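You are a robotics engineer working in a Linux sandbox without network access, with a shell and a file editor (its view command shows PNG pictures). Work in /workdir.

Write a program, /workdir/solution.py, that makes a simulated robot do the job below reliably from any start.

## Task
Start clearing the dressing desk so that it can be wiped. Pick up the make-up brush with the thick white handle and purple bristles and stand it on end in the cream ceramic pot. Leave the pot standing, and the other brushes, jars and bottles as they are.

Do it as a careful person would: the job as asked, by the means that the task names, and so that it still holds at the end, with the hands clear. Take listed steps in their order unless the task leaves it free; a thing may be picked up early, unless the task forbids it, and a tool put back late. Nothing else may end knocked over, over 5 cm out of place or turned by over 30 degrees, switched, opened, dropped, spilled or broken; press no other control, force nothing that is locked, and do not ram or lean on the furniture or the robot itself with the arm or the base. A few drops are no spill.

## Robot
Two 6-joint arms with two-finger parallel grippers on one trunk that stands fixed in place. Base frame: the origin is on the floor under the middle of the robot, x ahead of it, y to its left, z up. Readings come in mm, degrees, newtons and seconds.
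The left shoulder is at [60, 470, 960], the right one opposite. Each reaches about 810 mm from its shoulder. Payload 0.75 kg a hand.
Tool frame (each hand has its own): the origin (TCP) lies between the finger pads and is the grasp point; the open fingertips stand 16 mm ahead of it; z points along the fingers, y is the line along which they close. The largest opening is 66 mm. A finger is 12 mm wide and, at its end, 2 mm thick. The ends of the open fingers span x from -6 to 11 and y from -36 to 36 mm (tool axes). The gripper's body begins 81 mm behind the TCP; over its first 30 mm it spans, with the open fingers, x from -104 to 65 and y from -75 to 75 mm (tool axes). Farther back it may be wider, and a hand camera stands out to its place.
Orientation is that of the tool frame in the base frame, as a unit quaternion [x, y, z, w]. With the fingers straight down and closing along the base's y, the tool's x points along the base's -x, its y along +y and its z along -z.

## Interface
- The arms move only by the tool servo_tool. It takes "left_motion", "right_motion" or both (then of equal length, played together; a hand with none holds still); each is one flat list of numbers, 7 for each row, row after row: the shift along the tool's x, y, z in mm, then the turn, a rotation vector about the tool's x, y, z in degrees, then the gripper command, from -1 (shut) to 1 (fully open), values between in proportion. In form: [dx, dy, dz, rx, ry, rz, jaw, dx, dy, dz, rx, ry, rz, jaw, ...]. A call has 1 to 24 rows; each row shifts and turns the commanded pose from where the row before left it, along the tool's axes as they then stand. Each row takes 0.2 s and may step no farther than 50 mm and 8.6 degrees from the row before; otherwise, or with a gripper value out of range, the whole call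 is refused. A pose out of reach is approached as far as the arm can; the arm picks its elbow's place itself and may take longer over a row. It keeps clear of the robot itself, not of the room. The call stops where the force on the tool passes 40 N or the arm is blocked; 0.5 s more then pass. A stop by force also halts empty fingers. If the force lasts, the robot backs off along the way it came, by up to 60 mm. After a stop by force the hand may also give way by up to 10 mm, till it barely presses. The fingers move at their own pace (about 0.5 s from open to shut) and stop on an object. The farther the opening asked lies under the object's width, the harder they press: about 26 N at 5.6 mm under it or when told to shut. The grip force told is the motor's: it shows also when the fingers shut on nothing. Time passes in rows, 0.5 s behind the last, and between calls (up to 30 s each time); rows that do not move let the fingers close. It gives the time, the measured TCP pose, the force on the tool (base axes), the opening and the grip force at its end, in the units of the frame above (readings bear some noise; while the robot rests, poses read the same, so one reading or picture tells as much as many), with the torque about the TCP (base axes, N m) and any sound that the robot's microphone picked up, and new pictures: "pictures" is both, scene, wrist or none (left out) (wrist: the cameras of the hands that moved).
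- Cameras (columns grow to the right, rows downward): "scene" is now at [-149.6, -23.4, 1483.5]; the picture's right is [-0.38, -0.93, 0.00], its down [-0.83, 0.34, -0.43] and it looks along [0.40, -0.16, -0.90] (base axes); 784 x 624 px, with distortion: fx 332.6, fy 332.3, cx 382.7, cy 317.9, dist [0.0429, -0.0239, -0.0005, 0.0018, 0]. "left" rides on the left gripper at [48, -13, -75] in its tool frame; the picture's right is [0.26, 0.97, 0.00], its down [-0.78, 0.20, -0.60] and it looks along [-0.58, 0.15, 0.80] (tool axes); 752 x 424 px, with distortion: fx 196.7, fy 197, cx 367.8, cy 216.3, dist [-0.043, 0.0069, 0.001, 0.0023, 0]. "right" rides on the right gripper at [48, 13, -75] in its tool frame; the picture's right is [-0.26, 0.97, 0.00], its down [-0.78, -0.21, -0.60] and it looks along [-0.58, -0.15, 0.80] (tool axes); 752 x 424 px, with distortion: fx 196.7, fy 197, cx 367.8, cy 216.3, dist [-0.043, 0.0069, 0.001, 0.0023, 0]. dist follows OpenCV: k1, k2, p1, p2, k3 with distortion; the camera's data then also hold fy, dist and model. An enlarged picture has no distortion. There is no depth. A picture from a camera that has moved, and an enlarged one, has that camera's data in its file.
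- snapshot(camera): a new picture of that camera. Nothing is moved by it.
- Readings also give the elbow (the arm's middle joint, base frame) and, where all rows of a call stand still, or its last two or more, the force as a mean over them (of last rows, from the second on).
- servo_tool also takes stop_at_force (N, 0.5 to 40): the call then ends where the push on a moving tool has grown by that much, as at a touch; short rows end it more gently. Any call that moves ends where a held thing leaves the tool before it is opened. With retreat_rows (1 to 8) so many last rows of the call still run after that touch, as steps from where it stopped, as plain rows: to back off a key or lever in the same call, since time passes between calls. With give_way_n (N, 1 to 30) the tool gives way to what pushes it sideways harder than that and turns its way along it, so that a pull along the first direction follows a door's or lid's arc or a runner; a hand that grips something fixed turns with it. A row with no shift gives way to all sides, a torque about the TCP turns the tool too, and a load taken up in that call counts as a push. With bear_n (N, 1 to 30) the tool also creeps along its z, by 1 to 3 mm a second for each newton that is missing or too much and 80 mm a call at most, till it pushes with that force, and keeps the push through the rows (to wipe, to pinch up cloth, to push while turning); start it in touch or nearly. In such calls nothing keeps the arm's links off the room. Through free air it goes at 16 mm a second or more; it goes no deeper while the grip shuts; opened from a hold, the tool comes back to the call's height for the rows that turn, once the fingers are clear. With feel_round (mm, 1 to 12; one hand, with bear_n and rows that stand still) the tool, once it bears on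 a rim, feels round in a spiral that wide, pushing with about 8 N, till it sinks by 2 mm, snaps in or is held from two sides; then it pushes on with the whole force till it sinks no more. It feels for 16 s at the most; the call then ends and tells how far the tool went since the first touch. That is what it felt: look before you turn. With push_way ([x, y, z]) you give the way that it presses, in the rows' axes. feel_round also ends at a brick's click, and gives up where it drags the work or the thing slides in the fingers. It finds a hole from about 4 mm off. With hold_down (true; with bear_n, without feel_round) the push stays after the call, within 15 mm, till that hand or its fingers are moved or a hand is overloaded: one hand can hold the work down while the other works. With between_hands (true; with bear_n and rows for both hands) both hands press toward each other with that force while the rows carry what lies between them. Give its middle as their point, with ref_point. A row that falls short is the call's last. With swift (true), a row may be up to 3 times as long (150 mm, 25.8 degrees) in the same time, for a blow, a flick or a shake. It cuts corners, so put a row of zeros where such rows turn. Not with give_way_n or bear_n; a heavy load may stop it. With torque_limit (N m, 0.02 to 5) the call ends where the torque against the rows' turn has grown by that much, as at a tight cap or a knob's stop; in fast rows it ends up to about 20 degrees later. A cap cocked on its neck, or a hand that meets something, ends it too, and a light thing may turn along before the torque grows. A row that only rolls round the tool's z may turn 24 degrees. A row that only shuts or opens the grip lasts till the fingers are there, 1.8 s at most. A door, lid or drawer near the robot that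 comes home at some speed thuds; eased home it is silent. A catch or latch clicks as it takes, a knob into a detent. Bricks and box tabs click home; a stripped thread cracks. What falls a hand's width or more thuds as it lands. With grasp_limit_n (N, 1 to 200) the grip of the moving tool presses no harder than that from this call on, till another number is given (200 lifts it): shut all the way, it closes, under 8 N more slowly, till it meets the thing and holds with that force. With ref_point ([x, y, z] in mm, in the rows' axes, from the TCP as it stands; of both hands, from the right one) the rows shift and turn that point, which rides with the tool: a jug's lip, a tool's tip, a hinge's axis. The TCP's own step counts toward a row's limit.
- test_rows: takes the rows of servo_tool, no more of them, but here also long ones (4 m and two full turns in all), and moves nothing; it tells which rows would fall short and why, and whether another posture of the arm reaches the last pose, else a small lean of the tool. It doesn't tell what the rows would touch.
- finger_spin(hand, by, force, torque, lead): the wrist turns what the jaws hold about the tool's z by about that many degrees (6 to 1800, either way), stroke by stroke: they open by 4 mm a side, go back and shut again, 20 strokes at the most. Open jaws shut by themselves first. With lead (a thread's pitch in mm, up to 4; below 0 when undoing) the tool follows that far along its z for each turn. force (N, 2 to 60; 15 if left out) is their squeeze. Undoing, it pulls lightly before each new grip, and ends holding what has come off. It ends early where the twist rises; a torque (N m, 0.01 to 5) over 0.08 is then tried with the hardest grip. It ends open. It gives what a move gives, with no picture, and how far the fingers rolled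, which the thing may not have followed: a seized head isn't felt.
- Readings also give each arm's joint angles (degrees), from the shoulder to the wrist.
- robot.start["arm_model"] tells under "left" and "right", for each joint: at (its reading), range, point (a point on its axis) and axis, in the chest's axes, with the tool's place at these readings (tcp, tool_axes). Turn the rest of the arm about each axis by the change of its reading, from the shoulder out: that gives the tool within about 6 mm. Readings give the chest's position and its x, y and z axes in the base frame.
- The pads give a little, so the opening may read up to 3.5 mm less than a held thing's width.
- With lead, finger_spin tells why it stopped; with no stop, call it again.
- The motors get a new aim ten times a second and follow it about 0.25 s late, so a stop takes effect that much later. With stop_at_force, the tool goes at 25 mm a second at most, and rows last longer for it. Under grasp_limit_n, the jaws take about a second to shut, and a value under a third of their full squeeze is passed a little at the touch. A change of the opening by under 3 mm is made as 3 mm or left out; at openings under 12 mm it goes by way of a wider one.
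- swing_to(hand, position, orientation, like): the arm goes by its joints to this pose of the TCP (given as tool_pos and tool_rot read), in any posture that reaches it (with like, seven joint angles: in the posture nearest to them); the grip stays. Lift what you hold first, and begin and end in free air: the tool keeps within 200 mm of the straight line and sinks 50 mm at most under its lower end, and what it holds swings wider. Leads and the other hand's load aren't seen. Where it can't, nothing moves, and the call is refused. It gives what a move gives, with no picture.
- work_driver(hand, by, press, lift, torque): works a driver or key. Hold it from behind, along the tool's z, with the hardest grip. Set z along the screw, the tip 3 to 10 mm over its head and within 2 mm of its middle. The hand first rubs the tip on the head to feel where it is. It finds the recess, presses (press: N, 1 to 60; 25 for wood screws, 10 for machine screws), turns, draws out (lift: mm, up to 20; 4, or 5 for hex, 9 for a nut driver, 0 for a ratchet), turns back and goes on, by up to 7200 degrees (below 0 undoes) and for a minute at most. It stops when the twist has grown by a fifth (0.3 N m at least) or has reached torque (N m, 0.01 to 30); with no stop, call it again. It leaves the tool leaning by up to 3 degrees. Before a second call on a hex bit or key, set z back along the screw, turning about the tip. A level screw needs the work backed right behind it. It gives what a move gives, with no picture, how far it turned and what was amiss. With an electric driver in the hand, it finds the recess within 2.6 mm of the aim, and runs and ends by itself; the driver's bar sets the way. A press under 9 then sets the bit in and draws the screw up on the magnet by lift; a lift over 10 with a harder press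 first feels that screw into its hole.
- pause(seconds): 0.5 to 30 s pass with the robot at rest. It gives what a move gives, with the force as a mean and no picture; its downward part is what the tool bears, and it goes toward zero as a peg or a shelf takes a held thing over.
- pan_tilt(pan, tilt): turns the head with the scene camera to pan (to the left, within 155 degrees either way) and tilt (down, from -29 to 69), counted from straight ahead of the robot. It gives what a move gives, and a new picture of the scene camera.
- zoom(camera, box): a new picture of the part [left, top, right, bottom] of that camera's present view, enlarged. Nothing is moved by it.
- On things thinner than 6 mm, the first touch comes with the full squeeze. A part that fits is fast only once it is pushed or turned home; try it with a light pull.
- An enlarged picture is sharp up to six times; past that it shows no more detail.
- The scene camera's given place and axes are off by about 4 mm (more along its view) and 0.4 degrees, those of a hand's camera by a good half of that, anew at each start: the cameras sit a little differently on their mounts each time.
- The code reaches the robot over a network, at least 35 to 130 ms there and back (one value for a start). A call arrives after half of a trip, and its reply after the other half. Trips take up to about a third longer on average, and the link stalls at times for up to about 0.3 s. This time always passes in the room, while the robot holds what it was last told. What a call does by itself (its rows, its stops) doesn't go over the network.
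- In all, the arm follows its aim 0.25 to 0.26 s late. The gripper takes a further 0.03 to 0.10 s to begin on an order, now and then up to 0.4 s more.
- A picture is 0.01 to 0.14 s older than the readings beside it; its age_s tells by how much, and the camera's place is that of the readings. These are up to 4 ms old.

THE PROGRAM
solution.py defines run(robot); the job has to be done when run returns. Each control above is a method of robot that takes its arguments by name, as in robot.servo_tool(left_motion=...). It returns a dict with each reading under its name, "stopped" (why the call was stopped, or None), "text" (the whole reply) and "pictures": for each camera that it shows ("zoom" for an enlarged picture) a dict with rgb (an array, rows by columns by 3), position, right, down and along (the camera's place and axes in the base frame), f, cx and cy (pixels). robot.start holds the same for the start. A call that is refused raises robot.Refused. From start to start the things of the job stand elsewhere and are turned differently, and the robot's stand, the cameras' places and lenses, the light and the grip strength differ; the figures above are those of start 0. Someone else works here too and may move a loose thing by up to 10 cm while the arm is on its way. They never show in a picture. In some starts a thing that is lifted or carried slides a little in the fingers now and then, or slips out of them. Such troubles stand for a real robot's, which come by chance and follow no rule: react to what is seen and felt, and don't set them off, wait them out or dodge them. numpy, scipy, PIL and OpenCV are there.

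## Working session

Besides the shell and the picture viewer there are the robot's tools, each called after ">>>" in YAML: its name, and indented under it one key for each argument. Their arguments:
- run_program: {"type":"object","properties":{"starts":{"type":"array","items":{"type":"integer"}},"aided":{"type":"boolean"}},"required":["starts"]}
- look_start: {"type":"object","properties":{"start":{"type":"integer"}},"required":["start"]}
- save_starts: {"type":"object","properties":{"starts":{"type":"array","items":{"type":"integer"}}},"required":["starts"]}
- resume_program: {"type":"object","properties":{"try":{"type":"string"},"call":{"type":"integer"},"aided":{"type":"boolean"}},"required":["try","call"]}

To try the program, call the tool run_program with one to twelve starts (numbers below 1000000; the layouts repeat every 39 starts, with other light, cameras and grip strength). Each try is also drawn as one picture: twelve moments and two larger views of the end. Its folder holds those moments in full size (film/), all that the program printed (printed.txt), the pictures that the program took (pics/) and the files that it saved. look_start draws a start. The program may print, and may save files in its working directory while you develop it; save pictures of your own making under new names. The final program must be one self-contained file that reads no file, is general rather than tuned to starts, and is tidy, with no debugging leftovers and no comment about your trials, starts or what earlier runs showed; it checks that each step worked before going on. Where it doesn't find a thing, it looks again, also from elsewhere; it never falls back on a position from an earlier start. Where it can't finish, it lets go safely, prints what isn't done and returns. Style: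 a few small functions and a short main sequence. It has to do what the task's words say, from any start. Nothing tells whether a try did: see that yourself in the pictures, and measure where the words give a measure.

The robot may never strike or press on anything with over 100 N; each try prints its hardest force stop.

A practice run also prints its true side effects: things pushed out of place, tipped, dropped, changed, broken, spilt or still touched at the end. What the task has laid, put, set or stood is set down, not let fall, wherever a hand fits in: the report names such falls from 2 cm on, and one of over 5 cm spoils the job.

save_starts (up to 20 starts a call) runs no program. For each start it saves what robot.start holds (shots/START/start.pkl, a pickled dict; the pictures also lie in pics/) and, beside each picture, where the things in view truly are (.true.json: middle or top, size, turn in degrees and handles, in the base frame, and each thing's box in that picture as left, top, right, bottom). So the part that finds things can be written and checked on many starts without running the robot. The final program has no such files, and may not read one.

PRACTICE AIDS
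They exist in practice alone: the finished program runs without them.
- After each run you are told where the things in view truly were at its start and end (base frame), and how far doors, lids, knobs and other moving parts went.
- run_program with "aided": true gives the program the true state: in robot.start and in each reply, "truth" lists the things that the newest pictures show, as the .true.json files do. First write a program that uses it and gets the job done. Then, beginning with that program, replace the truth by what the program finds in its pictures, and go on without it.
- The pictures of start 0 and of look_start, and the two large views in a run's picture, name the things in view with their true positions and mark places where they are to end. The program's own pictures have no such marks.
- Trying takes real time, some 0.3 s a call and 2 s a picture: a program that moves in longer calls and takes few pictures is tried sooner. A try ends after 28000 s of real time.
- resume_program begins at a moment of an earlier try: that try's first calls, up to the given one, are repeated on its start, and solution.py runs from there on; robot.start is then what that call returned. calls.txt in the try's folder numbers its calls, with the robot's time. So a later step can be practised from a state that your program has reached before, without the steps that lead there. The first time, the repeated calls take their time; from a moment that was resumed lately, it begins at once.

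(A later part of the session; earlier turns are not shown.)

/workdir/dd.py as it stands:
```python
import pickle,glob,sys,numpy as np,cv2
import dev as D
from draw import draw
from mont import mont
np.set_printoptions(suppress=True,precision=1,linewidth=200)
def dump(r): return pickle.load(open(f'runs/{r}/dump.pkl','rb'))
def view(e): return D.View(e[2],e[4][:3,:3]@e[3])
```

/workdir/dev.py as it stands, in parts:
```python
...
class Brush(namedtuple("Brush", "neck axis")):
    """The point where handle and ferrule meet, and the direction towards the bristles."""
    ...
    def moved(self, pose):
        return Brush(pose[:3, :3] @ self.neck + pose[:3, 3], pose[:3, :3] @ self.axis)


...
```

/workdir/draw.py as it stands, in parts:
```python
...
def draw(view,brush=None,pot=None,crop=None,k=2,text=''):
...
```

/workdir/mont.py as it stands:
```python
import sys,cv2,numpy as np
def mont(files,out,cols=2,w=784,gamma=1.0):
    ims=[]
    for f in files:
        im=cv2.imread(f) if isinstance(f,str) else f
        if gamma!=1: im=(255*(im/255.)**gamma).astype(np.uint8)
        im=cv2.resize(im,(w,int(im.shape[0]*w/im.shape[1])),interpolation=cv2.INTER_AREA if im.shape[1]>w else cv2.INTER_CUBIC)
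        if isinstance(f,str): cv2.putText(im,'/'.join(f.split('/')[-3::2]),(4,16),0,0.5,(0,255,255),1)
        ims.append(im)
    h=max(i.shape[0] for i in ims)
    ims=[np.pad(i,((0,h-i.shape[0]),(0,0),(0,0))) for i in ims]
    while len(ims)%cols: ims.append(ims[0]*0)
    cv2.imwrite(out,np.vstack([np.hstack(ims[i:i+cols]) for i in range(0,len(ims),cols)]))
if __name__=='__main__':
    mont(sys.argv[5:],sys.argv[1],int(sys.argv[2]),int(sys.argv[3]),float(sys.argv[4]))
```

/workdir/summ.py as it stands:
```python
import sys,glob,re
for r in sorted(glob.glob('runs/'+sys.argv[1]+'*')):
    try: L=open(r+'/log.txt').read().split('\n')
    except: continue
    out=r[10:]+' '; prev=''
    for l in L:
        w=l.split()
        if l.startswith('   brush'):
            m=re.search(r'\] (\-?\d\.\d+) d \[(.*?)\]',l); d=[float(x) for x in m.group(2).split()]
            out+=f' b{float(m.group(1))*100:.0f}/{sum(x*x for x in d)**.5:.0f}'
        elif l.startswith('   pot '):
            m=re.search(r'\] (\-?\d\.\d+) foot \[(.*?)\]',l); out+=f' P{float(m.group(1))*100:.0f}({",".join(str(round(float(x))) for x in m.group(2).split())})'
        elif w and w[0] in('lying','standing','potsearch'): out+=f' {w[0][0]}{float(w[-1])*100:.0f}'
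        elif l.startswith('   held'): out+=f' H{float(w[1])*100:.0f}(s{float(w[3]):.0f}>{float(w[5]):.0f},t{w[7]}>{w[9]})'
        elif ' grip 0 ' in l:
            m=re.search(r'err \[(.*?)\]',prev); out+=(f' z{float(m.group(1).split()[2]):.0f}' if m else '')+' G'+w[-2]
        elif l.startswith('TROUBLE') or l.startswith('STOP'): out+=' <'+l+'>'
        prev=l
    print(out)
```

>>> run_program:
  starts: [2001,3117,4242,5309,6480,7515,8623,9790,10831,11972,13004,14159]

```text
start 2001: the program ran to its end; ended at 80 s after 61 calls; force stops 0; side effects: none; picture: runs/012_start2001/film.png
truly, at the start (base frame, mm): blush brush middle [481.0, -79.0, 757.0], turned 160.0 degrees; brush pot middle [328.0, -243.0, 798.0], turned 95.0 degrees; tissue pack middle [556.0, -462.0, 1144.0], turned -89.0 degrees; night cream tub middle [550.0, -400.0, 1365.0], turned -90.0 degrees; lid middle [550.0, -400.0, 1388.0], turned -90.0 degrees; tea tree oil bottle middle [550.0, -500.0, 1380.0], turned -90.0 degrees; toner cap middle [518.0, -217.0, 903.0], turned -90.0 degrees; eyeliner pen cap middle [307.0, 69.0, 754.0], turned -30.0 degrees; eyeliner pen middle [341.0, 49.0, 754.0], turned -34.0 degrees; lotion pump middle [533.0, -139.0, 907.0], slid to -0.0 (shut 0.0, open 9.0); face powder jar lid middle [476.0, -16.0, 791.0], turned -100.0 degrees; lip brush middle [395.0, -67.0, 753.0], turned 153.0 degrees; powder brush middle [418.0, 100.0, 757.0], turned 120.0 degrees; cleansing balm jar lid middle [498.0, 56.0, 790.0], turned -90.0 degrees; lid middle [550.0, -500.0, 1414.0], turned -90.0 degrees; face powder jar middle [476.0, -16.0, 769.0], turned -100.0 degrees
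truly, at the end (base frame, mm): blush brush middle [325.0, -240.0, 836.0], turned 132.0 degrees; brush pot middle [328.0, -243.0, 798.0], turned 95.0 degrees; toner cap middle [518.0, -217.0, 903.0], turned -90.0 degrees; lip balm middle [399.0, 235.0, 757.0], turned -174.0 degrees; lip liner middle [371.0, 190.0, 754.0], turned -173.0 degrees; eyeliner brush middle [404.0, 283.0, 753.0], turned -37.0 degrees; lip balm cap middle [423.0, 239.0, 757.0], turned -169.0 degrees; eyebrow pencil cap middle [405.0, 377.0, 755.0], turned 54.0 degrees; lip liner cap middle [404.0, 195.0, 754.0], turned -172.0 degrees; lotion pump middle [533.0, -139.0, 907.0], slid to -0.0 (shut 0.0, open 9.0); eyebrow brush middle [449.0, 219.0, 756.0], turned -85.0 degrees; eyebrow pencil middle [432.0, 362.0, 755.0], turned 58.0 degrees; eyeshadow brush middle [442.0, 285.0, 755.0], turned 157.0 degrees; foundation cap middle [492.0, 183.0, 804.0], turned -84.0 degrees; tissue pack middle [556.0, -462.0, 1144.0], turned -89.0 degrees; toner bottle middle [518.0, -217.0, 827.0], turned -90.0 degrees
truly, parts that move: lotion pump slides from 0 (shut) to 9 (open) mm: -0 at the start, -0 to -0 on the way, -0 at the end
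The brush stands in the pot.

start 3117: the program ran to its end; ended at 76 s after 60 calls; force stops 0; side effects: none; picture: runs/012_start3117/film.png
truly, at the start (base frame, mm): blush brush middle [481.0, 21.0, 757.0], turned 160.0 degrees; brush pot middle [397.0, -120.0, 798.0], turned -89.0 degrees; toner cap middle [518.0, -117.0, 903.0], turned -90.0 degrees; tissue pack middle [556.0, -362.0, 1144.0], turned -89.0 degrees; lotion pump middle [533.0, -39.0, 907.0], slid to -0.0 (shut 0.0, open 9.0); eyeliner pen cap middle [307.0, 169.0, 754.0], turned -30.0 degrees; eyeliner pen middle [341.0, 149.0, 754.0], turned -34.0 degrees; face powder jar lid middle [476.0, 84.0, 791.0], turned -100.0 degrees; lip brush middle [395.0, 33.0, 753.0], turned 153.0 degrees; face powder jar middle [476.0, 84.0, 769.0], turned -100.0 degrees; powder brush middle [418.0, 200.0, 757.0], turned 120.0 degrees; cleansing balm jar lid middle [498.0, 156.0, 790.0], turned -90.0 degrees; toner bottle middle [518.0, -117.0, 827.0], turned -90.0 degrees; night cream tub middle [550.0, -300.0, 1365.0], turned -90.0 degrees; lotion pump bottle middle [531.0, -38.0, 822.0], turned -90.0 degrees; face cream jar lid middle [496.0, 230.0, 793.0], turned -70.0 degrees
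truly, at the end (base frame, mm): blush brush middle [412.0, -123.0, 826.0], turned 32.0 degrees; brush pot middle [397.0, -120.0, 798.0], turned -89.0 degrees; lip liner middle [371.0, 290.0, 754.0], turned -173.0 degrees; eyeliner pen cap middle [307.0, 169.0, 754.0], turned -30.0 degrees; lip balm middle [399.0, 335.0, 757.0], turned -174.0 degrees; lip liner cap middle [404.0, 295.0, 754.0], turned -172.0 degrees; tissue pack middle [556.0, -362.0, 1144.0], turned -89.0 degrees; eyeliner pen middle [341.0, 149.0, 754.0], turned -34.0 degrees; lip balm cap middle [423.0, 339.0, 757.0], turned -169.0 degrees; eyeliner brush middle [404.0, 383.0, 753.0], turned -37.0 degrees; foundation cap middle [492.0, 283.0, 804.0], turned -84.0 degrees; eyebrow brush middle [449.0, 319.0, 756.0], turned -85.0 degrees; toner cap middle [518.0, -117.0, 903.0], turned -90.0 degrees; face cream jar lid middle [496.0, 230.0, 793.0], turned -70.0 degrees; powder brush middle [418.0, 200.0, 757.0], turned 120.0 degrees; eyeshadow brush middle [442.0, 385.0, 755.0], turned 157.0 degrees
truly, parts that move: lotion pump slides from 0 (shut) to 9 (open) mm: -0 at the start, -0 to -0 on the way, -0 at the end
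The brush stands in the pot.

start 4242: the program ran to its end; ended at 93 s after 82 calls; force stops 0; side effects: none; picture: runs/012_start4242/film.png
truly, at the start (base frame, mm): blush brush middle [431.0, -29.0, 757.0], turned 160.0 degrees; brush pot middle [285.0, -171.0, 798.0], turned -102.0 degrees; lotion pump middle [483.0, -89.0, 907.0], slid to -0.0 (shut 0.0, open 9.0); face powder jar lid middle [426.0, 34.0, 791.0], turned -100.0 degrees; cleansing balm jar lid middle [448.0, 106.0, 790.0], turned -90.0 degrees; toner cap middle [468.0, -167.0, 903.0], turned -90.0 degrees; face powder jar middle [426.0, 34.0, 769.0], turned -100.0 degrees; face cream jar lid middle [446.0, 180.0, 793.0], turned -70.0 degrees; powder brush middle [368.0, 150.0, 757.0], turned 120.0 degrees; eyeliner pen middle [291.0, 99.0, 754.0], turned -34.0 degrees; cleansing balm jar middle [448.0, 106.0, 767.0], turned -90.0 degrees; lip brush middle [345.0, -17.0, 753.0], turned 153.0 degrees; lotion pump bottle middle [481.0, -88.0, 822.0], turned -90.0 degrees; eyeliner pen cap middle [257.0, 119.0, 754.0], turned -30.0 degrees; foundation cap middle [442.0, 233.0, 804.0], turned -84.0 degrees; tissue pack middle [506.0, -412.0, 1144.0], turned -89.0 degrees
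truly, at the end (base frame, mm): blush brush middle [271.0, -167.0, 825.0], turned 75.0 degrees; brush pot middle [285.0, -171.0, 798.0], turned -102.0 degrees; toner cap middle [468.0, -167.0, 903.0], turned -90.0 degrees; tissue pack middle [506.0, -412.0, 1144.0], turned -89.0 degrees; lip liner middle [321.0, 240.0, 754.0], turned -173.0 degrees; lip balm middle [349.0, 285.0, 757.0], turned -174.0 degrees; eyeliner brush middle [354.0, 333.0, 753.0], turned -37.0 degrees; lip liner cap middle [354.0, 245.0, 754.0], turned -172.0 degrees; foundation cap middle [442.0, 233.0, 804.0], turned -84.0 degrees; lip balm cap middle [373.0, 289.0, 757.0], turned -169.0 degrees; eyebrow brush middle [399.0, 269.0, 756.0], turned -85.0 degrees; eyeshadow brush middle [392.0, 335.0, 755.0], turned 157.0 degrees; eyeliner pen cap middle [257.0, 119.0, 754.0], turned -30.0 degrees; toner bottle middle [468.0, -167.0, 827.0], turned -90.0 degrees; face cream jar lid middle [446.0, 180.0, 793.0], turned -70.0 degrees; eyebrow pencil cap middle [355.0, 427.0, 755.0], turned 54.0 degrees
truly, parts that move: lotion pump slides from 0 (shut) to 9 (open) mm: -0 at the start, -0 to -0 on the way, -0 at the end
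Setback: the fingers missed the brush
The brush stands in the pot.

start 5309: the program ran to its end; ended at 71 s after 60 calls; force stops 0; side effects: none; picture: runs/012_start5309/film.png
truly, at the start (base frame, mm): blush brush middle [531.0, -29.0, 757.0], turned 160.0 degrees; brush pot middle [316.0, -162.0, 798.0], turned 95.0 degrees; eyeliner pen cap middle [357.0, 119.0, 754.0], turned -30.0 degrees; eyeliner pen middle [391.0, 99.0, 754.0], turned -34.0 degrees; face powder jar lid middle [526.0, 34.0, 791.0], turned -100.0 degrees; lotion pump middle [583.0, -89.0, 907.0], slid to -0.0 (shut 0.0, open 9.0); lip brush middle [445.0, -17.0, 753.0], turned 153.0 degrees; powder brush middle [468.0, 149.0, 757.0], turned 120.0 degrees; cleansing balm jar lid middle [548.0, 106.0, 790.0], turned -90.0 degrees; face powder jar middle [526.0, 34.0, 769.0], turned -100.0 degrees; face cream jar lid middle [546.0, 180.0, 793.0], turned -70.0 degrees; toner cap middle [568.0, -167.0, 903.0], turned -90.0 degrees; cleansing balm jar middle [548.0, 106.0, 767.0], turned -90.0 degrees; lip liner middle [421.0, 240.0, 754.0], turned -173.0 degrees; foundation cap middle [542.0, 233.0, 804.0], turned -84.0 degrees; face cream jar middle [546.0, 180.0, 770.0], turned -70.0 degrees
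truly, at the end (base frame, mm): blush brush middle [330.0, -165.0, 825.0], turned 93.0 degrees; brush pot middle [316.0, -162.0, 798.0], turned 95.0 degrees; lip liner middle [421.0, 240.0, 754.0], turned -173.0 degrees; lip balm middle [449.0, 285.0, 757.0], turned -174.0 degrees; eyeliner pen cap middle [357.0, 119.0, 754.0], turned -30.0 degrees; eyeliner brush middle [454.0, 333.0, 753.0], turned -37.0 degrees; lip liner cap middle [454.0, 245.0, 754.0], turned -172.0 degrees; lip balm cap middle [473.0, 289.0, 757.0], turned -169.0 degrees; eyebrow brush middle [499.0, 269.0, 756.0], turned -85.0 degrees; toner cap middle [568.0, -167.0, 903.0], turned -90.0 degrees; eyebrow pencil cap middle [455.0, 427.0, 755.0], turned 54.0 degrees; eyeliner pen middle [391.0, 99.0, 754.0], turned -34.0 degrees; foundation cap middle [542.0, 233.0, 804.0], turned -84.0 degrees; eyeshadow brush middle [492.0, 335.0, 755.0], turned 157.0 degrees; eyebrow pencil middle [482.0, 412.0, 755.0], turned 58.0 degrees; pencil drawer middle [350.0, 441.0, 691.0], slid to 68.0 (shut 0.0, open 190.0)
truly, parts that move: lotion pump slides from 0 (shut) to 9 (open) mm: -0 at the start, -0 to -0 on the way, -0 at the end; pencil drawer slides from 0 (shut) to 190 (open) mm: 68 at the start, 68 to 68 on the way, 68 at the end
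The brush stands in the pot.

start 6480: the program ran to its end; ended at 70 s after 60 calls; force stops 0; side effects: none; picture: runs/012_start6480/film.png
truly, at the start (base frame, mm): blush brush middle [481.0, 21.0, 757.0], turned 160.0 degrees; brush pot middle [307.0, -112.0, 798.0], turned 0.0 degrees; lotion pump middle [533.0, -39.0, 907.0], slid to -0.0 (shut 0.0, open 9.0); face powder jar lid middle [476.0, 84.0, 791.0], turned -100.0 degrees; eyeliner pen middle [341.0, 149.0, 754.0], turned -34.0 degrees; eyeliner pen cap middle [307.0, 169.0, 754.0], turned -30.0 degrees; lip brush middle [395.0, 33.0, 753.0], turned 153.0 degrees; cleansing balm jar lid middle [498.0, 156.0, 790.0], turned -90.0 degrees; face powder jar middle [476.0, 84.0, 769.0], turned -100.0 degrees; powder brush middle [418.0, 200.0, 757.0], turned 120.0 degrees; toner cap middle [518.0, -117.0, 903.0], turned -90.0 degrees; tissue pack middle [556.0, -362.0, 1144.0], turned -89.0 degrees; face cream jar lid middle [496.0, 230.0, 793.0], turned -70.0 degrees; cleansing balm jar middle [498.0, 156.0, 767.0], turned -90.0 degrees; lotion pump bottle middle [531.0, -38.0, 822.0], turned -90.0 degrees; foundation cap middle [492.0, 283.0, 804.0], turned -84.0 degrees
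truly, at the end (base frame, mm): blush brush middle [320.0, -118.0, 825.0], turned 147.0 degrees; brush pot middle [307.0, -112.0, 798.0], turned 0.0 degrees; lip liner middle [371.0, 290.0, 754.0], turned -173.0 degrees; eyeliner pen cap middle [307.0, 169.0, 754.0], turned -30.0 degrees; lip balm middle [399.0, 335.0, 757.0], turned -174.0 degrees; lip liner cap middle [404.0, 295.0, 754.0], turned -172.0 degrees; tissue pack middle [556.0, -362.0, 1144.0], turned -89.0 degrees; eyeliner brush middle [404.0, 383.0, 753.0], turned -37.0 degrees; lip balm cap middle [423.0, 339.0, 757.0], turned -169.0 degrees; eyeliner pen middle [341.0, 149.0, 754.0], turned -34.0 degrees; foundation cap middle [492.0, 283.0, 804.0], turned -84.0 degrees; eyebrow brush middle [449.0, 319.0, 756.0], turned -85.0 degrees; toner cap middle [518.0, -117.0, 903.0], turned -90.0 degrees; face cream jar lid middle [496.0, 230.0, 793.0], turned -70.0 degrees; powder brush middle [418.0, 200.0, 757.0], turned 120.0 degrees; eyeshadow brush middle [442.0, 385.0, 755.0], turned 157.0 degrees
truly, parts that move: lotion pump slides from 0 (shut) to 9 (open) mm: -0 at the start, -0 to -0 on the way, -0 at the end
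The brush stands in the pot.

start 7515: the program ran to its end; ended at 69 s after 59 calls; force stops 0; side effects: none; picture: runs/012_start7515/film.png
truly, at the start (base frame, mm): blush brush middle [481.0, -28.0, 757.0], turned 160.0 degrees; brush pot middle [411.0, -166.0, 798.0], turned -126.0 degrees; face powder jar lid middle [476.0, 34.0, 791.0], turned -100.0 degrees; eyeliner pen middle [341.0, 99.0, 754.0], turned -34.0 degrees; eyeliner pen cap middle [307.0, 119.0, 754.0], turned -30.0 degrees; cleansing balm jar lid middle [498.0, 107.0, 790.0], turned -90.0 degrees; lotion pump middle [533.0, -88.0, 907.0], slid to -0.0 (shut 0.0, open 9.0); powder brush middle [418.0, 150.0, 757.0], turned 120.0 degrees; face cream jar lid middle [496.0, 180.0, 793.0], turned -70.0 degrees; face powder jar middle [476.0, 34.0, 769.0], turned -100.0 degrees; lip brush middle [395.0, -17.0, 753.0], turned 153.0 degrees; foundation cap middle [492.0, 233.0, 804.0], turned -84.0 degrees; cleansing balm jar middle [498.0, 107.0, 767.0], turned -90.0 degrees; lip liner middle [371.0, 240.0, 754.0], turned -173.0 degrees; face cream jar middle [496.0, 180.0, 770.0], turned -70.0 degrees; toner cap middle [518.0, -167.0, 903.0], turned -90.0 degrees
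truly, at the end (base frame, mm): blush brush middle [425.0, -166.0, 825.0], turned 170.0 degrees; brush pot middle [411.0, -166.0, 798.0], turned -126.0 degrees; lip liner middle [371.0, 240.0, 754.0], turned -173.0 degrees; lip balm middle [399.0, 285.0, 757.0], turned -174.0 degrees; eyeliner brush middle [404.0, 333.0, 753.0], turned -37.0 degrees; toner cap middle [518.0, -167.0, 903.0], turned -90.0 degrees; lip liner cap middle [404.0, 245.0, 754.0], turned -172.0 degrees; lip balm cap middle [423.0, 290.0, 757.0], turned -169.0 degrees; eyeliner pen cap middle [307.0, 119.0, 754.0], turned -30.0 degrees; tissue pack middle [556.0, -412.0, 1144.0], turned -89.0 degrees; eyebrow brush middle [449.0, 269.0, 756.0], turned -85.0 degrees; foundation cap middle [492.0, 233.0, 804.0], turned -84.0 degrees; eyebrow pencil cap middle [405.0, 427.0, 755.0], turned 54.0 degrees; eyeshadow brush middle [442.0, 335.0, 755.0], turned 157.0 degrees; eyebrow pencil middle [432.0, 412.0, 755.0], turned 58.0 degrees; eyeliner pen middle [341.0, 99.0, 754.0], turned -34.0 degrees
truly, parts that move: lotion pump slides from 0 (shut) to 9 (open) mm: -0 at the start, -0 to -0 on the way, -0 at the end
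The brush stands in the pot.

start 8623: the program ran to its end; ended at 72 s after 60 calls; force stops 0; side effects: none; picture: runs/012_start8623/film.png
truly, at the start (base frame, mm): blush brush middle [531.0, 21.0, 757.0], turned 160.0 degrees; brush pot middle [338.0, -126.0, 798.0], turned 66.0 degrees; toner cap middle [568.0, -117.0, 903.0], turned -90.0 degrees; eyeliner pen cap middle [357.0, 169.0, 754.0], turned -30.0 degrees; eyeliner pen middle [391.0, 149.0, 754.0], turned -34.0 degrees; face powder jar lid middle [526.0, 84.0, 791.0], turned -100.0 degrees; lotion pump middle [583.0, -39.0, 907.0], slid to -0.0 (shut 0.0, open 9.0); lip brush middle [445.0, 33.0, 753.0], turned 153.0 degrees; powder brush middle [468.0, 199.0, 757.0], turned 120.0 degrees; face powder jar middle [526.0, 84.0, 769.0], turned -100.0 degrees; cleansing balm jar lid middle [548.0, 156.0, 790.0], turned -90.0 degrees; toner bottle middle [568.0, -117.0, 827.0], turned -90.0 degrees; face cream jar lid middle [546.0, 230.0, 793.0], turned -70.0 degrees; cleansing balm jar middle [548.0, 156.0, 767.0], turned -90.0 degrees; lip liner middle [421.0, 290.0, 754.0], turned -173.0 degrees; lotion pump bottle middle [581.0, -38.0, 822.0], turned -90.0 degrees
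truly, at the end (base frame, mm): blush brush middle [352.0, -132.0, 825.0], turned -150.0 degrees; brush pot middle [338.0, -126.0, 798.0], turned 66.0 degrees; eyeliner pen cap middle [357.0, 169.0, 754.0], turned -30.0 degrees; lip liner middle [421.0, 290.0, 754.0], turned -173.0 degrees; lip balm middle [449.0, 335.0, 757.0], turned -174.0 degrees; eyeliner pen middle [391.0, 149.0, 754.0], turned -34.0 degrees; lip liner cap middle [454.0, 295.0, 754.0], turned -172.0 degrees; tissue pack middle [606.0, -362.0, 1144.0], turned -89.0 degrees; eyeliner brush middle [454.0, 383.0, 753.0], turned -37.0 degrees; lip balm cap middle [473.0, 339.0, 757.0], turned -169.0 degrees; eyebrow brush middle [499.0, 319.0, 756.0], turned -85.0 degrees; foundation cap middle [542.0, 283.0, 804.0], turned -84.0 degrees; toner cap middle [568.0, -117.0, 903.0], turned -90.0 degrees; powder brush middle [468.0, 199.0, 757.0], turned 120.0 degrees; face cream jar lid middle [546.0, 230.0, 793.0], turned -70.0 degrees; eyeshadow brush middle [492.0, 385.0, 755.0], turned 157.0 degrees
truly, parts that move: lotion pump slides from 0 (shut) to 9 (open) mm: -0 at the start, -0 to -0 on the way, -0 at the end
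The brush stands in the pot.

start 9790: the program ran to its end; ended at 74 s after 61 calls; force stops 0; side effects: none; picture: runs/012_start9790/film.png
truly, at the start (base frame, mm): blush brush middle [431.0, -79.0, 757.0], turned 160.0 degrees; brush pot middle [326.0, -193.0, 798.0], turned -15.0 degrees; toner cap middle [468.0, -217.0, 903.0], turned -90.0 degrees; lotion pump middle [483.0, -139.0, 907.0], slid to -0.0 (shut 0.0, open 9.0); face powder jar lid middle [426.0, -16.0, 791.0], turned -100.0 degrees; tissue pack middle [506.0, -462.0, 1144.0], turned -89.0 degrees; eyeliner pen middle [291.0, 49.0, 754.0], turned -34.0 degrees; eyeliner pen cap middle [257.0, 69.0, 754.0], turned -30.0 degrees; cleansing balm jar lid middle [448.0, 56.0, 790.0], turned -90.0 degrees; powder brush middle [368.0, 100.0, 757.0], turned 120.0 degrees; lip brush middle [345.0, -67.0, 753.0], turned 153.0 degrees; face powder jar middle [426.0, -16.0, 769.0], turned -100.0 degrees; face cream jar lid middle [446.0, 130.0, 793.0], turned -70.0 degrees; cleansing balm jar middle [448.0, 56.0, 767.0], turned -90.0 degrees; toner bottle middle [468.0, -217.0, 827.0], turned -90.0 degrees; foundation cap middle [442.0, 183.0, 804.0], turned -84.0 degrees
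truly, at the end (base frame, mm): blush brush middle [339.0, -198.0, 825.0], turned 161.0 degrees; brush pot middle [326.0, -193.0, 798.0], turned -15.0 degrees; toner cap middle [468.0, -217.0, 903.0], turned -90.0 degrees; eyeliner brush middle [354.0, 283.0, 753.0], turned -37.0 degrees; lip balm middle [349.0, 235.0, 757.0], turned -174.0 degrees; lotion pump middle [483.0, -139.0, 907.0], slid to -0.0 (shut 0.0, open 9.0); lip liner middle [321.0, 190.0, 754.0], turned -173.0 degrees; lip balm cap middle [373.0, 239.0, 757.0], turned -169.0 degrees; eyebrow pencil cap middle [355.0, 377.0, 755.0], turned 54.0 degrees; tissue pack middle [506.0, -462.0, 1144.0], turned -89.0 degrees; toner bottle middle [468.0, -217.0, 827.0], turned -90.0 degrees; lip liner cap middle [354.0, 195.0, 754.0], turned -172.0 degrees; foundation cap middle [442.0, 183.0, 804.0], turned -84.0 degrees; eyebrow pencil middle [382.0, 362.0, 755.0], turned 58.0 degrees; eyeshadow brush middle [392.0, 285.0, 755.0], turned 157.0 degrees; eyebrow brush middle [399.0, 219.0, 756.0], turned -85.0 degrees
truly, parts that move: lotion pump slides from 0 (shut) to 9 (open) mm: -0 at the start, -0 to -0 on the way, -0 at the end
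The brush stands in the pot.

start 10831: the program ran to its end; ended at 69 s after 60 calls; force stops 0; side effects: none; picture: runs/012_start10831/film.png
truly, at the start (base frame, mm): blush brush middle [481.0, -78.0, 757.0], turned 160.0 degrees; brush pot middle [369.0, -201.0, 798.0], turned 99.0 degrees; tissue pack middle [556.0, -462.0, 1144.0], turned -89.0 degrees; face powder jar lid middle [476.0, -16.0, 791.0], turned -100.0 degrees; eyeliner pen middle [341.0, 49.0, 754.0], turned -34.0 degrees; lotion pump middle [533.0, -138.0, 907.0], slid to -0.0 (shut 0.0, open 9.0); eyeliner pen cap middle [307.0, 69.0, 754.0], turned -30.0 degrees; cleansing balm jar lid middle [498.0, 57.0, 790.0], turned -90.0 degrees; powder brush middle [418.0, 100.0, 757.0], turned 120.0 degrees; face cream jar lid middle [496.0, 130.0, 793.0], turned -70.0 degrees; face powder jar middle [476.0, -16.0, 769.0], turned -100.0 degrees; night cream tub middle [550.0, -400.0, 1365.0], turned -90.0 degrees; lip brush middle [395.0, -67.0, 753.0], turned 153.0 degrees; cleansing balm jar middle [498.0, 57.0, 767.0], turned -90.0 degrees; foundation cap middle [492.0, 183.0, 804.0], turned -84.0 degrees; face cream jar middle [496.0, 130.0, 770.0], turned -70.0 degrees
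truly, at the end (base frame, mm): blush brush middle [382.0, -192.0, 825.0], turned 81.0 degrees; brush pot middle [369.0, -201.0, 798.0], turned 99.0 degrees; toner cap middle [518.0, -217.0, 903.0], turned -90.0 degrees; eyeliner brush middle [404.0, 283.0, 753.0], turned -37.0 degrees; lip balm middle [399.0, 235.0, 757.0], turned -174.0 degrees; lip liner middle [371.0, 190.0, 754.0], turned -173.0 degrees; eyebrow pencil cap middle [405.0, 377.0, 755.0], turned 54.0 degrees; lip balm cap middle [423.0, 240.0, 757.0], turned -169.0 degrees; lip liner cap middle [404.0, 195.0, 754.0], turned -172.0 degrees; lotion pump middle [533.0, -138.0, 907.0], slid to -0.0 (shut 0.0, open 9.0); eyebrow pencil middle [432.0, 362.0, 755.0], turned 58.0 degrees; eyeshadow brush middle [442.0, 285.0, 755.0], turned 157.0 degrees; eyebrow brush middle [449.0, 219.0, 756.0], turned -85.0 degrees; tissue pack middle [556.0, -462.0, 1144.0], turned -89.0 degrees; foundation cap middle [492.0, 183.0, 804.0], turned -84.0 degrees; toner bottle middle [518.0, -217.0, 827.0], turned -90.0 degrees
truly, parts that move: lotion pump slides from 0 (shut) to 9 (open) mm: -0 at the start, -0 to -0 on the way, -0 at the end
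The brush stands in the pot.

start 11972: the program ran to its end; ended at 77 s after 61 calls; force stops 0; side effects: none; picture: runs/012_start11972/film.png
truly, at the start (base frame, mm): blush brush middle [431.0, -79.0, 757.0], turned 160.0 degrees; brush pot middle [230.0, -224.0, 798.0], turned 85.0 degrees; toner cap middle [468.0, -217.0, 903.0], turned -90.0 degrees; tissue pack middle [506.0, -462.0, 1144.0], turned -89.0 degrees; curtain middle [511.0, 514.0, 1209.0], its own corners [[548.0, 649.0, 770.0], [597.0, 349.0, 767.0], [590.0, 290.0, 1900.0], [559.0, 700.0, 1900.0]], 5% lying open; lotion pump middle [483.0, -139.0, 907.0], slid to -0.0 (shut 0.0, open 9.0); toner bottle middle [468.0, -217.0, 827.0], turned -90.0 degrees; eyebrow pencil cap middle [355.0, 377.0, 755.0], turned 54.0 degrees; eyebrow pencil middle [382.0, 362.0, 755.0], turned 58.0 degrees; lotion pump bottle middle [481.0, -138.0, 822.0], turned -90.0 degrees; eyeshadow brush middle [392.0, 285.0, 755.0], turned 157.0 degrees; eyeliner brush middle [354.0, 283.0, 753.0], turned -37.0 degrees; lip balm cap middle [373.0, 239.0, 757.0], turned -169.0 degrees; foundation cap middle [442.0, 183.0, 804.0], turned -84.0 degrees; lip balm middle [349.0, 235.0, 757.0], turned -174.0 degrees; eyebrow brush middle [399.0, 219.0, 756.0], turned -85.0 degrees
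truly, at the end (base frame, mm): blush brush middle [245.0, -225.0, 825.0], turned 174.0 degrees; brush pot middle [230.0, -224.0, 798.0], turned 85.0 degrees; toner cap middle [468.0, -217.0, 903.0], turned -90.0 degrees; eyeliner brush middle [354.0, 283.0, 753.0], turned -37.0 degrees; lip balm middle [349.0, 235.0, 757.0], turned -174.0 degrees; lotion pump middle [483.0, -139.0, 907.0], slid to -0.0 (shut 0.0, open 9.0); lip liner middle [321.0, 190.0, 754.0], turned -173.0 degrees; tissue pack middle [506.0, -462.0, 1144.0], turned -89.0 degrees; eyebrow pencil cap middle [355.0, 377.0, 755.0], turned 54.0 degrees; lip balm cap middle [373.0, 239.0, 757.0], turned -169.0 degrees; lip liner cap middle [354.0, 195.0, 754.0], turned -172.0 degrees; toner bottle middle [468.0, -217.0, 827.0], turned -90.0 degrees; eyebrow pencil middle [382.0, 362.0, 755.0], turned 58.0 degrees; foundation cap middle [442.0, 183.0, 804.0], turned -84.0 degrees; eyeshadow brush middle [392.0, 285.0, 755.0], turned 157.0 degrees; eyebrow brush middle [399.0, 219.0, 756.0], turned -85.0 degrees
truly, parts that move: lotion pump slides from 0 (shut) to 9 (open) mm: -0 at the start, -0 to -0 on the way, -0 at the end
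The brush stands in the pot.

start 13004: the program ran to its end; ended at 75 s after 62 calls; force stops 0; side effects: none; picture: runs/012_start13004/film.png
truly, at the start (base frame, mm): blush brush middle [531.0, -79.0, 757.0], turned 160.0 degrees; brush pot middle [386.0, -231.0, 798.0], turned 56.0 degrees; tissue pack middle [606.0, -462.0, 1144.0], turned -89.0 degrees; eyeliner pen cap middle [357.0, 69.0, 754.0], turned -30.0 degrees; toner cap middle [568.0, -217.0, 903.0], turned -90.0 degrees; eyeliner pen middle [391.0, 49.0, 754.0], turned -34.0 degrees; face powder jar lid middle [526.0, -16.0, 791.0], turned -100.0 degrees; powder brush middle [468.0, 99.0, 757.0], turned 120.0 degrees; cleansing balm jar lid middle [548.0, 56.0, 790.0], turned -90.0 degrees; face cream jar lid middle [546.0, 130.0, 793.0], turned -70.0 degrees; lip liner middle [421.0, 190.0, 754.0], turned -173.0 degrees; lip brush middle [445.0, -67.0, 753.0], turned 153.0 degrees; face powder jar middle [526.0, -16.0, 769.0], turned -100.0 degrees; lotion pump middle [583.0, -139.0, 907.0], slid to -0.0 (shut 0.0, open 9.0); foundation cap middle [542.0, 183.0, 804.0], turned -84.0 degrees; cleansing balm jar middle [548.0, 56.0, 767.0], turned -90.0 degrees
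truly, at the end (base frame, mm): blush brush middle [386.0, -231.0, 836.0], turned 141.0 degrees; brush pot middle [386.0, -231.0, 798.0], turned 56.0 degrees; lip liner middle [421.0, 190.0, 754.0], turned -173.0 degrees; eyeliner brush middle [454.0, 283.0, 753.0], turned -37.0 degrees; lip balm middle [449.0, 235.0, 757.0], turned -174.0 degrees; toner cap middle [568.0, -217.0, 903.0], turned -90.0 degrees; eyebrow pencil cap middle [455.0, 377.0, 755.0], turned 54.0 degrees; lip liner cap middle [454.0, 195.0, 754.0], turned -172.0 degrees; lip balm cap middle [473.0, 239.0, 757.0], turned -169.0 degrees; pencil drawer middle [350.0, 391.0, 691.0], slid to 68.0 (shut 0.0, open 190.0); eyebrow pencil middle [482.0, 362.0, 755.0], turned 58.0 degrees; eyeliner pen cap middle [357.0, 69.0, 754.0], turned -30.0 degrees; eyebrow brush middle [499.0, 219.0, 756.0], turned -85.0 degrees; eyeshadow brush middle [492.0, 285.0, 755.0], turned 157.0 degrees; lotion pump middle [583.0, -139.0, 907.0], slid to -0.0 (shut 0.0, open 9.0); foundation cap middle [542.0, 183.0, 804.0], turned -84.0 degrees
truly, parts that move: lotion pump slides from 0 (shut) to 9 (open) mm: -0 at the start, -0 to -0 on the way, -0 at the end; pencil drawer slides from 0 (shut) to 190 (open) mm: 68 at the start, 68 to 68 on the way, 68 at the end
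The brush stands in the pot.

start 14159: the program ran to its end; ended at 69 s after 57 calls; force stops 0; side effects: none; picture: runs/012_start14159/film.png
truly, at the start (base frame, mm): blush brush middle [431.0, 21.0, 757.0], turned 160.0 degrees; brush pot middle [258.0, -97.0, 798.0], turned 112.0 degrees; toner cap middle [468.0, -117.0, 903.0], turned -90.0 degrees; lotion pump middle [483.0, -39.0, 907.0], slid to -0.0 (shut 0.0, open 9.0); toner bottle middle [468.0, -117.0, 827.0], turned -90.0 degrees; lotion pump bottle middle [481.0, -38.0, 822.0], turned -90.0 degrees; tissue pack middle [506.0, -362.0, 1144.0], turned -89.0 degrees; lip brush middle [345.0, 33.0, 753.0], turned 153.0 degrees; face powder jar lid middle [426.0, 84.0, 791.0], turned -100.0 degrees; eyeliner pen middle [291.0, 149.0, 754.0], turned -34.0 degrees; eyeliner pen cap middle [257.0, 169.0, 754.0], turned -30.0 degrees; cleansing balm jar lid middle [448.0, 156.0, 790.0], turned -90.0 degrees; face powder jar middle [426.0, 84.0, 769.0], turned -100.0 degrees; powder brush middle [368.0, 200.0, 757.0], turned 120.0 degrees; curtain middle [543.0, 100.0, 1169.0], its own corners [[512.0, 411.0, 762.0], [560.0, -201.0, 762.0], [572.0, -207.0, 1900.0], [517.0, 445.0, 1900.0]], 3% lying open; face cream jar lid middle [446.0, 230.0, 793.0], turned -70.0 degrees
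truly, at the end (base frame, mm): blush brush middle [271.0, -101.0, 825.0], turned 151.0 degrees; brush pot middle [258.0, -97.0, 798.0], turned 112.0 degrees; tissue pack middle [506.0, -362.0, 1144.0], turned -89.0 degrees; lip liner middle [321.0, 290.0, 754.0], turned -173.0 degrees; lip balm middle [349.0, 335.0, 757.0], turned -174.0 degrees; lip liner cap middle [354.0, 295.0, 754.0], turned -172.0 degrees; foundation cap middle [442.0, 283.0, 804.0], turned -84.0 degrees; eyeliner pen cap middle [257.0, 169.0, 754.0], turned -30.0 degrees; toner cap middle [468.0, -117.0, 903.0], turned -90.0 degrees; lip balm cap middle [373.0, 339.0, 757.0], turned -169.0 degrees; eyeliner brush middle [354.0, 383.0, 753.0], turned -37.0 degrees; eyebrow brush middle [399.0, 319.0, 756.0], turned -85.0 degrees; face cream jar lid middle [446.0, 230.0, 793.0], turned -70.0 degrees; eyeliner pen middle [291.0, 149.0, 754.0], turned -34.0 degrees; foundation bottle middle [442.0, 283.0, 777.0], turned -84.0 degrees; powder brush middle [368.0, 200.0, 757.0], turned 120.0 degrees
truly, parts that move: lotion pump slides from 0 (shut) to 9 (open) mm: -0 at the start, -0 to -0 on the way, -0 at the end
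The brush stands in the pot.
```

```bash
cd /workdir && python3 summ.py 012; echo; sed -n 8,26p runs/011_start109/log.txt | cut -c1-170
```

```text
tart10831  p60 l93 b96/13 b88/6 b82/2 z4 G11.8 H75(s27>26,t32>36) b86/9 b85/1 b86/2 b84/3 G12.5 H82(s107>110,t45>42) P57(-57,6,50) H81(s110>110,t42>42) P57(-52,1,26) P67(-13,-3,-68) p55 l59 s75
tart11972  p56 l93 b96/9 b86/4 b80/1 z5 G12.0 H78(s29>30,t33>36) b84/13 b85/2 b85/1 b85/2 G13.8 H85(s109>112,t43>37) P63(-73,-10,40) H83(s112>111,t37>37) P54(-52,2,28) P62(-9,0,-63) p54 l57 s77
tart13004  p59 l88 b94/12 b88/2 b75/3 z1 G11.7 H75(s25>25,t34>35) b86/13 b87/2 b84/2 b84/3 G11.1 H85(s108>110,t44>42) P62(-57,12,48) H84(s110>111,t42>43) P60(-51,1,26) P72(-12,1,-67) p57 l57 s65
tart14159  p81 l92 b93/7 b86/3 b81/1 z5 G11.9 H72(s30>27,t33>37) b86/10 b87/1 b88/0 b87/1 G12.4 H85(s108>110,t43>45) P68(-69,3,37) H86(s110>110,t45>46) P67(-50,0,26) P60(-2,0,-63) p77 l67 s75
tart2001  p60 l92 b93/12 b92/5 b84/3 z4 G12.0 H79(s27>27,t34>37) b84/17 b84/1 b86/1 b85/1 G13.0 H84(s109>111,t44>43) P67(-60,5,46) H84(s111>111,t43>44) P64(-48,0,26) P73(-8,-1,-67) p58 l59 s53 p34 l49 s61
tart3117  p72 l93 b92/10 b89/4 b74/5 z1 G11.7 H73(s27>28,t37>38) b84/33 b86/8 b84/1 b82/1 G9.6 H82(s110>110,t46>49) P68(-82,20,36) H88(s110>109,t49>54) P79(-40,4,30) P62(-2,-5,-62) p73 l64 s68
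tart4242  p85 l95 b89/14 b88/2 b78/4 z2 G11.9 H76(s27>26,t36>37) b81/19 b84/2 b85/3 b83/10 G9.0 <TROUBLE the fingers missed the brush> H76(s26>25,t37>41) b79/21 b85/3 b81/4 b85/10 G10.1 H82(s111>110,t42>45) P61(-78,-25,32) H79(s111>111,t45>45) P72(-49,5,24) P71(4,2,-61) p78 l58 s70
tart5309  p82 l90 b90/7 b91/4 b83/1 z3 G11.7 H77(s25>25,t33>35) b86/16 b84/4 b86/3 b86/2 G11.7 H85(s107>108,t46>49) P66(-84,5,34) H83(s108>107,t49>49) P75(-48,5,30) P54(2,-2,-60) p81 l61 s72
tart6480  p76 l93 b91/15 b87/11 b73/4 z5 G11.8 H75(s27>26,t31>34) b82/35 b87/3 b87/1 b87/4 G14.0 H78(s110>111,t43>38) P60(-75,6,36) H78(s111>111,t38>36) P56(-54,2,25) P60(-11,0,-63) p74 l63 s75
tart7515  p75 l93 b92/22 b87/3 b69/2 z4 G11.8 H75(s26>25,t32>37) b84/19 b87/2 b86/2 b87/3 G13.4 H80(s108>108,t43>42) P68(-68,19,51) H84(s108>108,t42>43) P65(-47,-1,26) P71(-12,-2,-66) p71 l63 s79
tart8623  p56 l87 b89/17 b90/4 b83/2 z3 G11.9 H74(s26>26,t32>34) b82/14 b85/1 b83/2 b83/2 G13.2 H89(s110>112,t46>49) P66(-57,-16,35) H86(s112>111,t49>50) P71(-52,3,30) P67(-3,0,-63) p58 l59 s74
tart9790  p74 l94 b91/10 b89/2 b76/1 z3 G11.8 H80(s28>28,t33>40) b84/11 b84/1 b85/1 b82/1 G13.0 H81(s108>109,t46>43) P67(-89,11,38) H84(s109>109,t43>44) P56(-46,-1,24) P59(-5,-4,-63) p72 l62 s78

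   lying [419.2  21.6 756.7] [ 94.2 -33.5   0. ] 0.94
   misfits [  1.7 144.2   0.    1.7   0.    0. ]
 15.9 left  [322.7 121.3 987. ] err [-1.   0.   1.5] [-0.3  0.1  0.1] lag [0.18, 0.94, -0.64, -0.17, 0.36, 0.06] w 23.4 F [-8.2, 12.8, -4.6]
 17.4 left  [361.9  41.8 866.6] err [-1.8  0.5  1.1] [ 0.  -0.   0.1] lag [-0.04, 1.24, -0.94, 0.25, -0.33, -0.14] w 23.4 F [-7.7, 14.6, 1.5]
   brush [430.7  10.2 761.8] [ 92.9 -36.8   3.5] 0.95 d [ 11.4 -11.7   5.5] local [ 44.6   7.1 127.3] [95.1  3.5 30.8]
 19.4 left  [376.3  28.8 806.8] err [ 1.1 -3.4 -1.9] [-0.2  0.1  0. ] lag [0.21, 0.57, -0.12, 0.36, -0.27, -0.24] w 23.4 F [-6.5, 9.2, 5.6]
 20.1 left  [375.7  32.2 804.4] err [ 0.5  0.  -4.3] [ 0.2 -0.4  0.1] lag [0.12, -1.59, 0.92, 0.6, 0.06, -0.54] w 23.4 F [7.4, -12.8, -4.1]
 20.9 left  [373.3  35.5 803. ] err [-1.9  3.3 -5.7] [ 0.7 -0.4  0.1] lag [-0.08, -1.93, 0.37, 0.01, -0.21, 0.15] w 23.4 F [11.2, -17.8, -6.7]
   brush [427.4  10.4 760.1] [ 92.6 -37.4   5. ] 0.73 d [-3.3  0.2 -1.6] local [50.1  4.1 64.2] [95.2  0.9 30.5]
 22.0 left  [370.2  33.5 778.6] err [-2.1  0.8 -1.5] [ 0.  -0.1  0.1] lag [-0.04, 0.85, -0.06, -0.05, -0.0, 0.31] w 23.4 F [2.8, -3.8, 5.5]
 22.8 left  [370.5  33.3 777.7] err [-1.8  0.6 -2.4] [-0.2 -0.3  0.2] lag [0.21, 0.77, -0.76, 0.1, 0.53, -0.09] w 23.4 F [-8.9, 15.2, 3.8]
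 23.6 left  [373.   31.7 781.4] err [ 0.7 -1.   1.3] [ 0.3 -0.2 -0.1] lag [0.23, -1.09, -0.02, 0.39, -0.36, -0.28] w 23.4 F [-4.5, 6.8, -3.7]
   brush [426.9  10.5 759.1] [ 92.7 -37.3   4.5] 0.69 d [-0.5  0.1 -1. ] local [55.4 -0.2 44.9] [94.8  0.3 32. ]
 25.1 left  [373.9  30.7 768.2] err [ 1.8 -1.8  3.7] [ 0.2  0.3 -0.1] lag [0.06, 0.9, 0.85, 0.17, -1.07, -0.13] w 22.8 F [0.9, -2.2, 10.2]
 27.2 left  [373.5  30.6 768.3] grip 0 11.9 24.1
 28.4 left  [371.   32.7 778.4] err [-2.5  2.1 -9.9] [ 0.4 -0.9  0.2] lag [0.04, -1.94, -0.26, 0.21, 0.16, -0.08] w 11.9 F [1.5, -1.4, -11.2]
 30.6 left  [345.1  41.2 884.5] err [-0.9  0.5  1.1] [ 0.2 -0.2  0.1] lag [-0.11, -1.82, -0.19, 0.1, -0.28, -0.15] w 11.9 F [0.2, -0.2, -8.8]
 32.6 left  [254.   24.9 906.9] err [ 0.6 -0.8  3.6] [-0.2  0.3 -0.2] lag [-0.19, -1.49, 0.33, 0.07, -0.35, -0.18] w 11.9 F [3.3, -18.5, -4.8]
 34.8 right [ 277.4  -61.5 1055.3] err [-2.6 -1.5  0.3] [ 0.1 -0.  -0.5] lag [0.07, 1.0, -0.94, 0.4, 0.09, -0.11] w 50.0 F [-4.1, -16.1, -7.4]
```

View /workdir/runs/012_start4242/film.png

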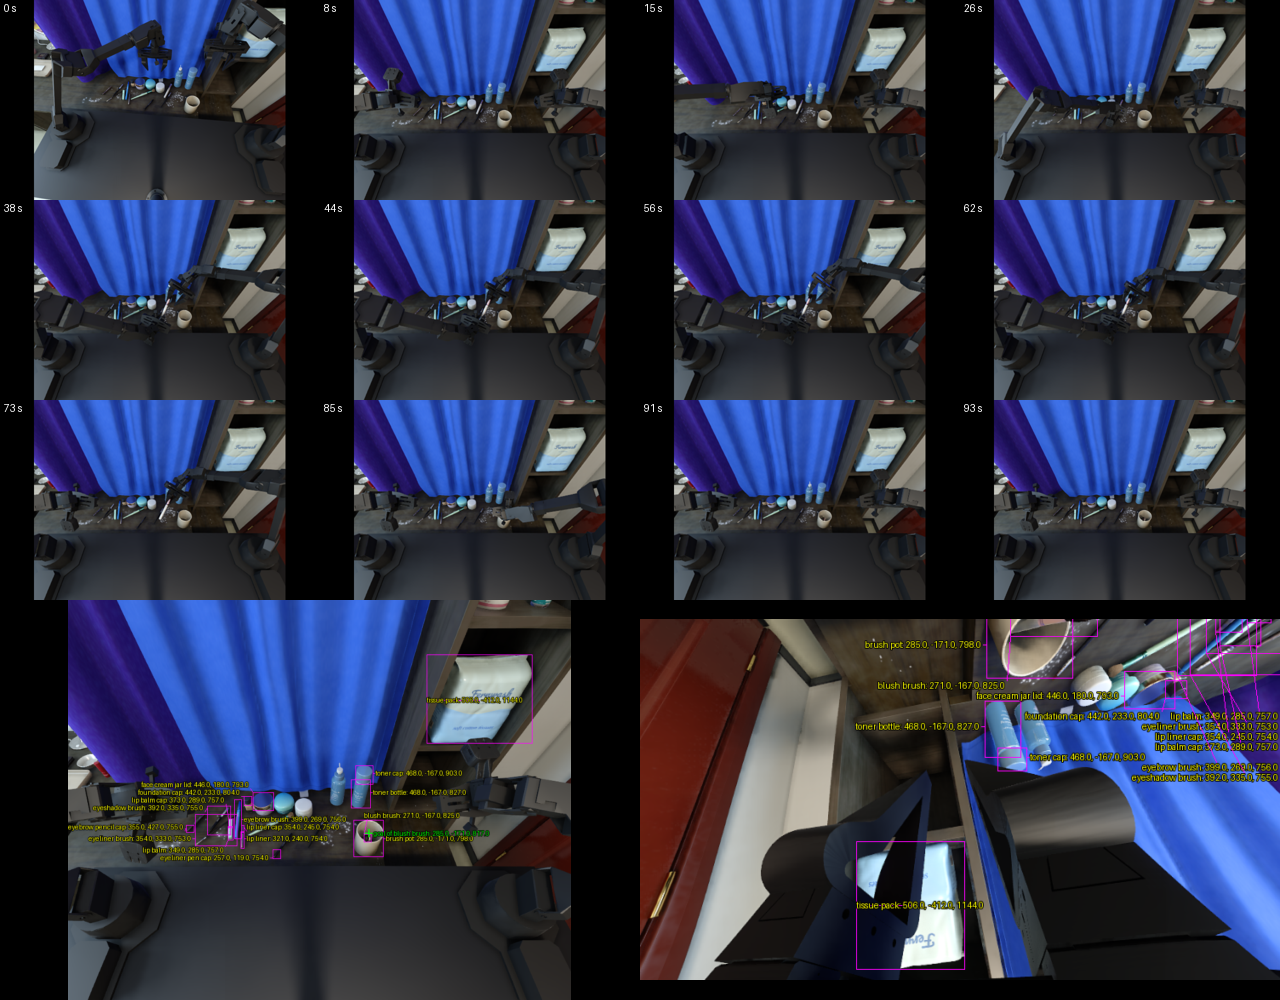

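```bash
cd /workdir && grep -E "brush|right .*grip 0" runs/012_start4242/log.txt | sed -n 4,14p | cut -c1-150; python3 - <<'E'
from dd import *
ims=[]
for r in ('012_start4242','012_start3117','012_start6480'):
    E=dump(r); R=[e for e in E if e[0]=='right' and not e[9]]
    for e in R[-2:]:
        ims.append(draw(view(e),D.Brush(*e[8]),text=f'{r} {e[1]}')[:700,500:1000])
    e=[e for e in E if e[0]=='grip'][-1]
    ims.append(draw(view(e),D.Brush(*e[5]).moved(e[4]))[:700,500:1000])
mont(ims,'pics/a.png',5,380)
E
```

```text
   brush [291.  -49.8 902.3] [ 85.4 -36.   37.7] 0.81 d [-14.3  -4.3 -12.2] local [-26.4 -10.3  82. ] [-69.5   6.3 -71.6]
   brush [290.7 -47.6 901.7] [ 86.8 -34.3  35.8] 0.84 d [-0.1  2.3 -0.7] local [-15.9   1.5  52.8] [-72.5   0.6 -68.9]
   brush [288.3 -46.4 900.2] [ 86.9 -34.4  35.5] 0.85 d [-2.4  1.2 -1.5] local [ 1.5  0.6 37.2] [-70.7  -0.  -70.7]
   brush [288.8 -41.9 892.4] [ 89.6 -28.6  33.8] 0.83 d [ 0.7  5.1 -8. ] local [13.1  0.4 28.5] [-74.    4.5 -67.1]
 43.5 right [318.7 -59.6 914.2] grip 0 9.0 33.2
TROUBLE the fingers missed the brush
   brush [291.6 -49.5 901.8] [ 86.4 -37.1  34. ] 0.79 d [-15.1  -3.3 -13.6] local [-26.5 -11.6  83.6] [-68.7   8.8 -72.1]
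   brush [291.6 -47.3 903.2] [ 89.2 -33.7  30.1] 0.85 d [0.3 2.5 1. ] local [-16.5   3.4  51.1] [-74.5   1.  -66.7]
   brush [288.1 -46.6 901.9] [ 87.5 -36.   32.3] 0.81 d [-3.7  0.5 -1.1] local [ 3.2 -1.6 37.2] [-68.5  -0.4 -72.8]
   brush [290.9 -41.8 894.5] [ 90.7 -29.2  30.4] 0.85 d [ 3.1  5.4 -7.6] local [10.3  1.1 27.8] [-74.1   5.3 -66.9]
 65.8 right [318.4 -59.9 916. ] grip 0 10.1 33.0
```

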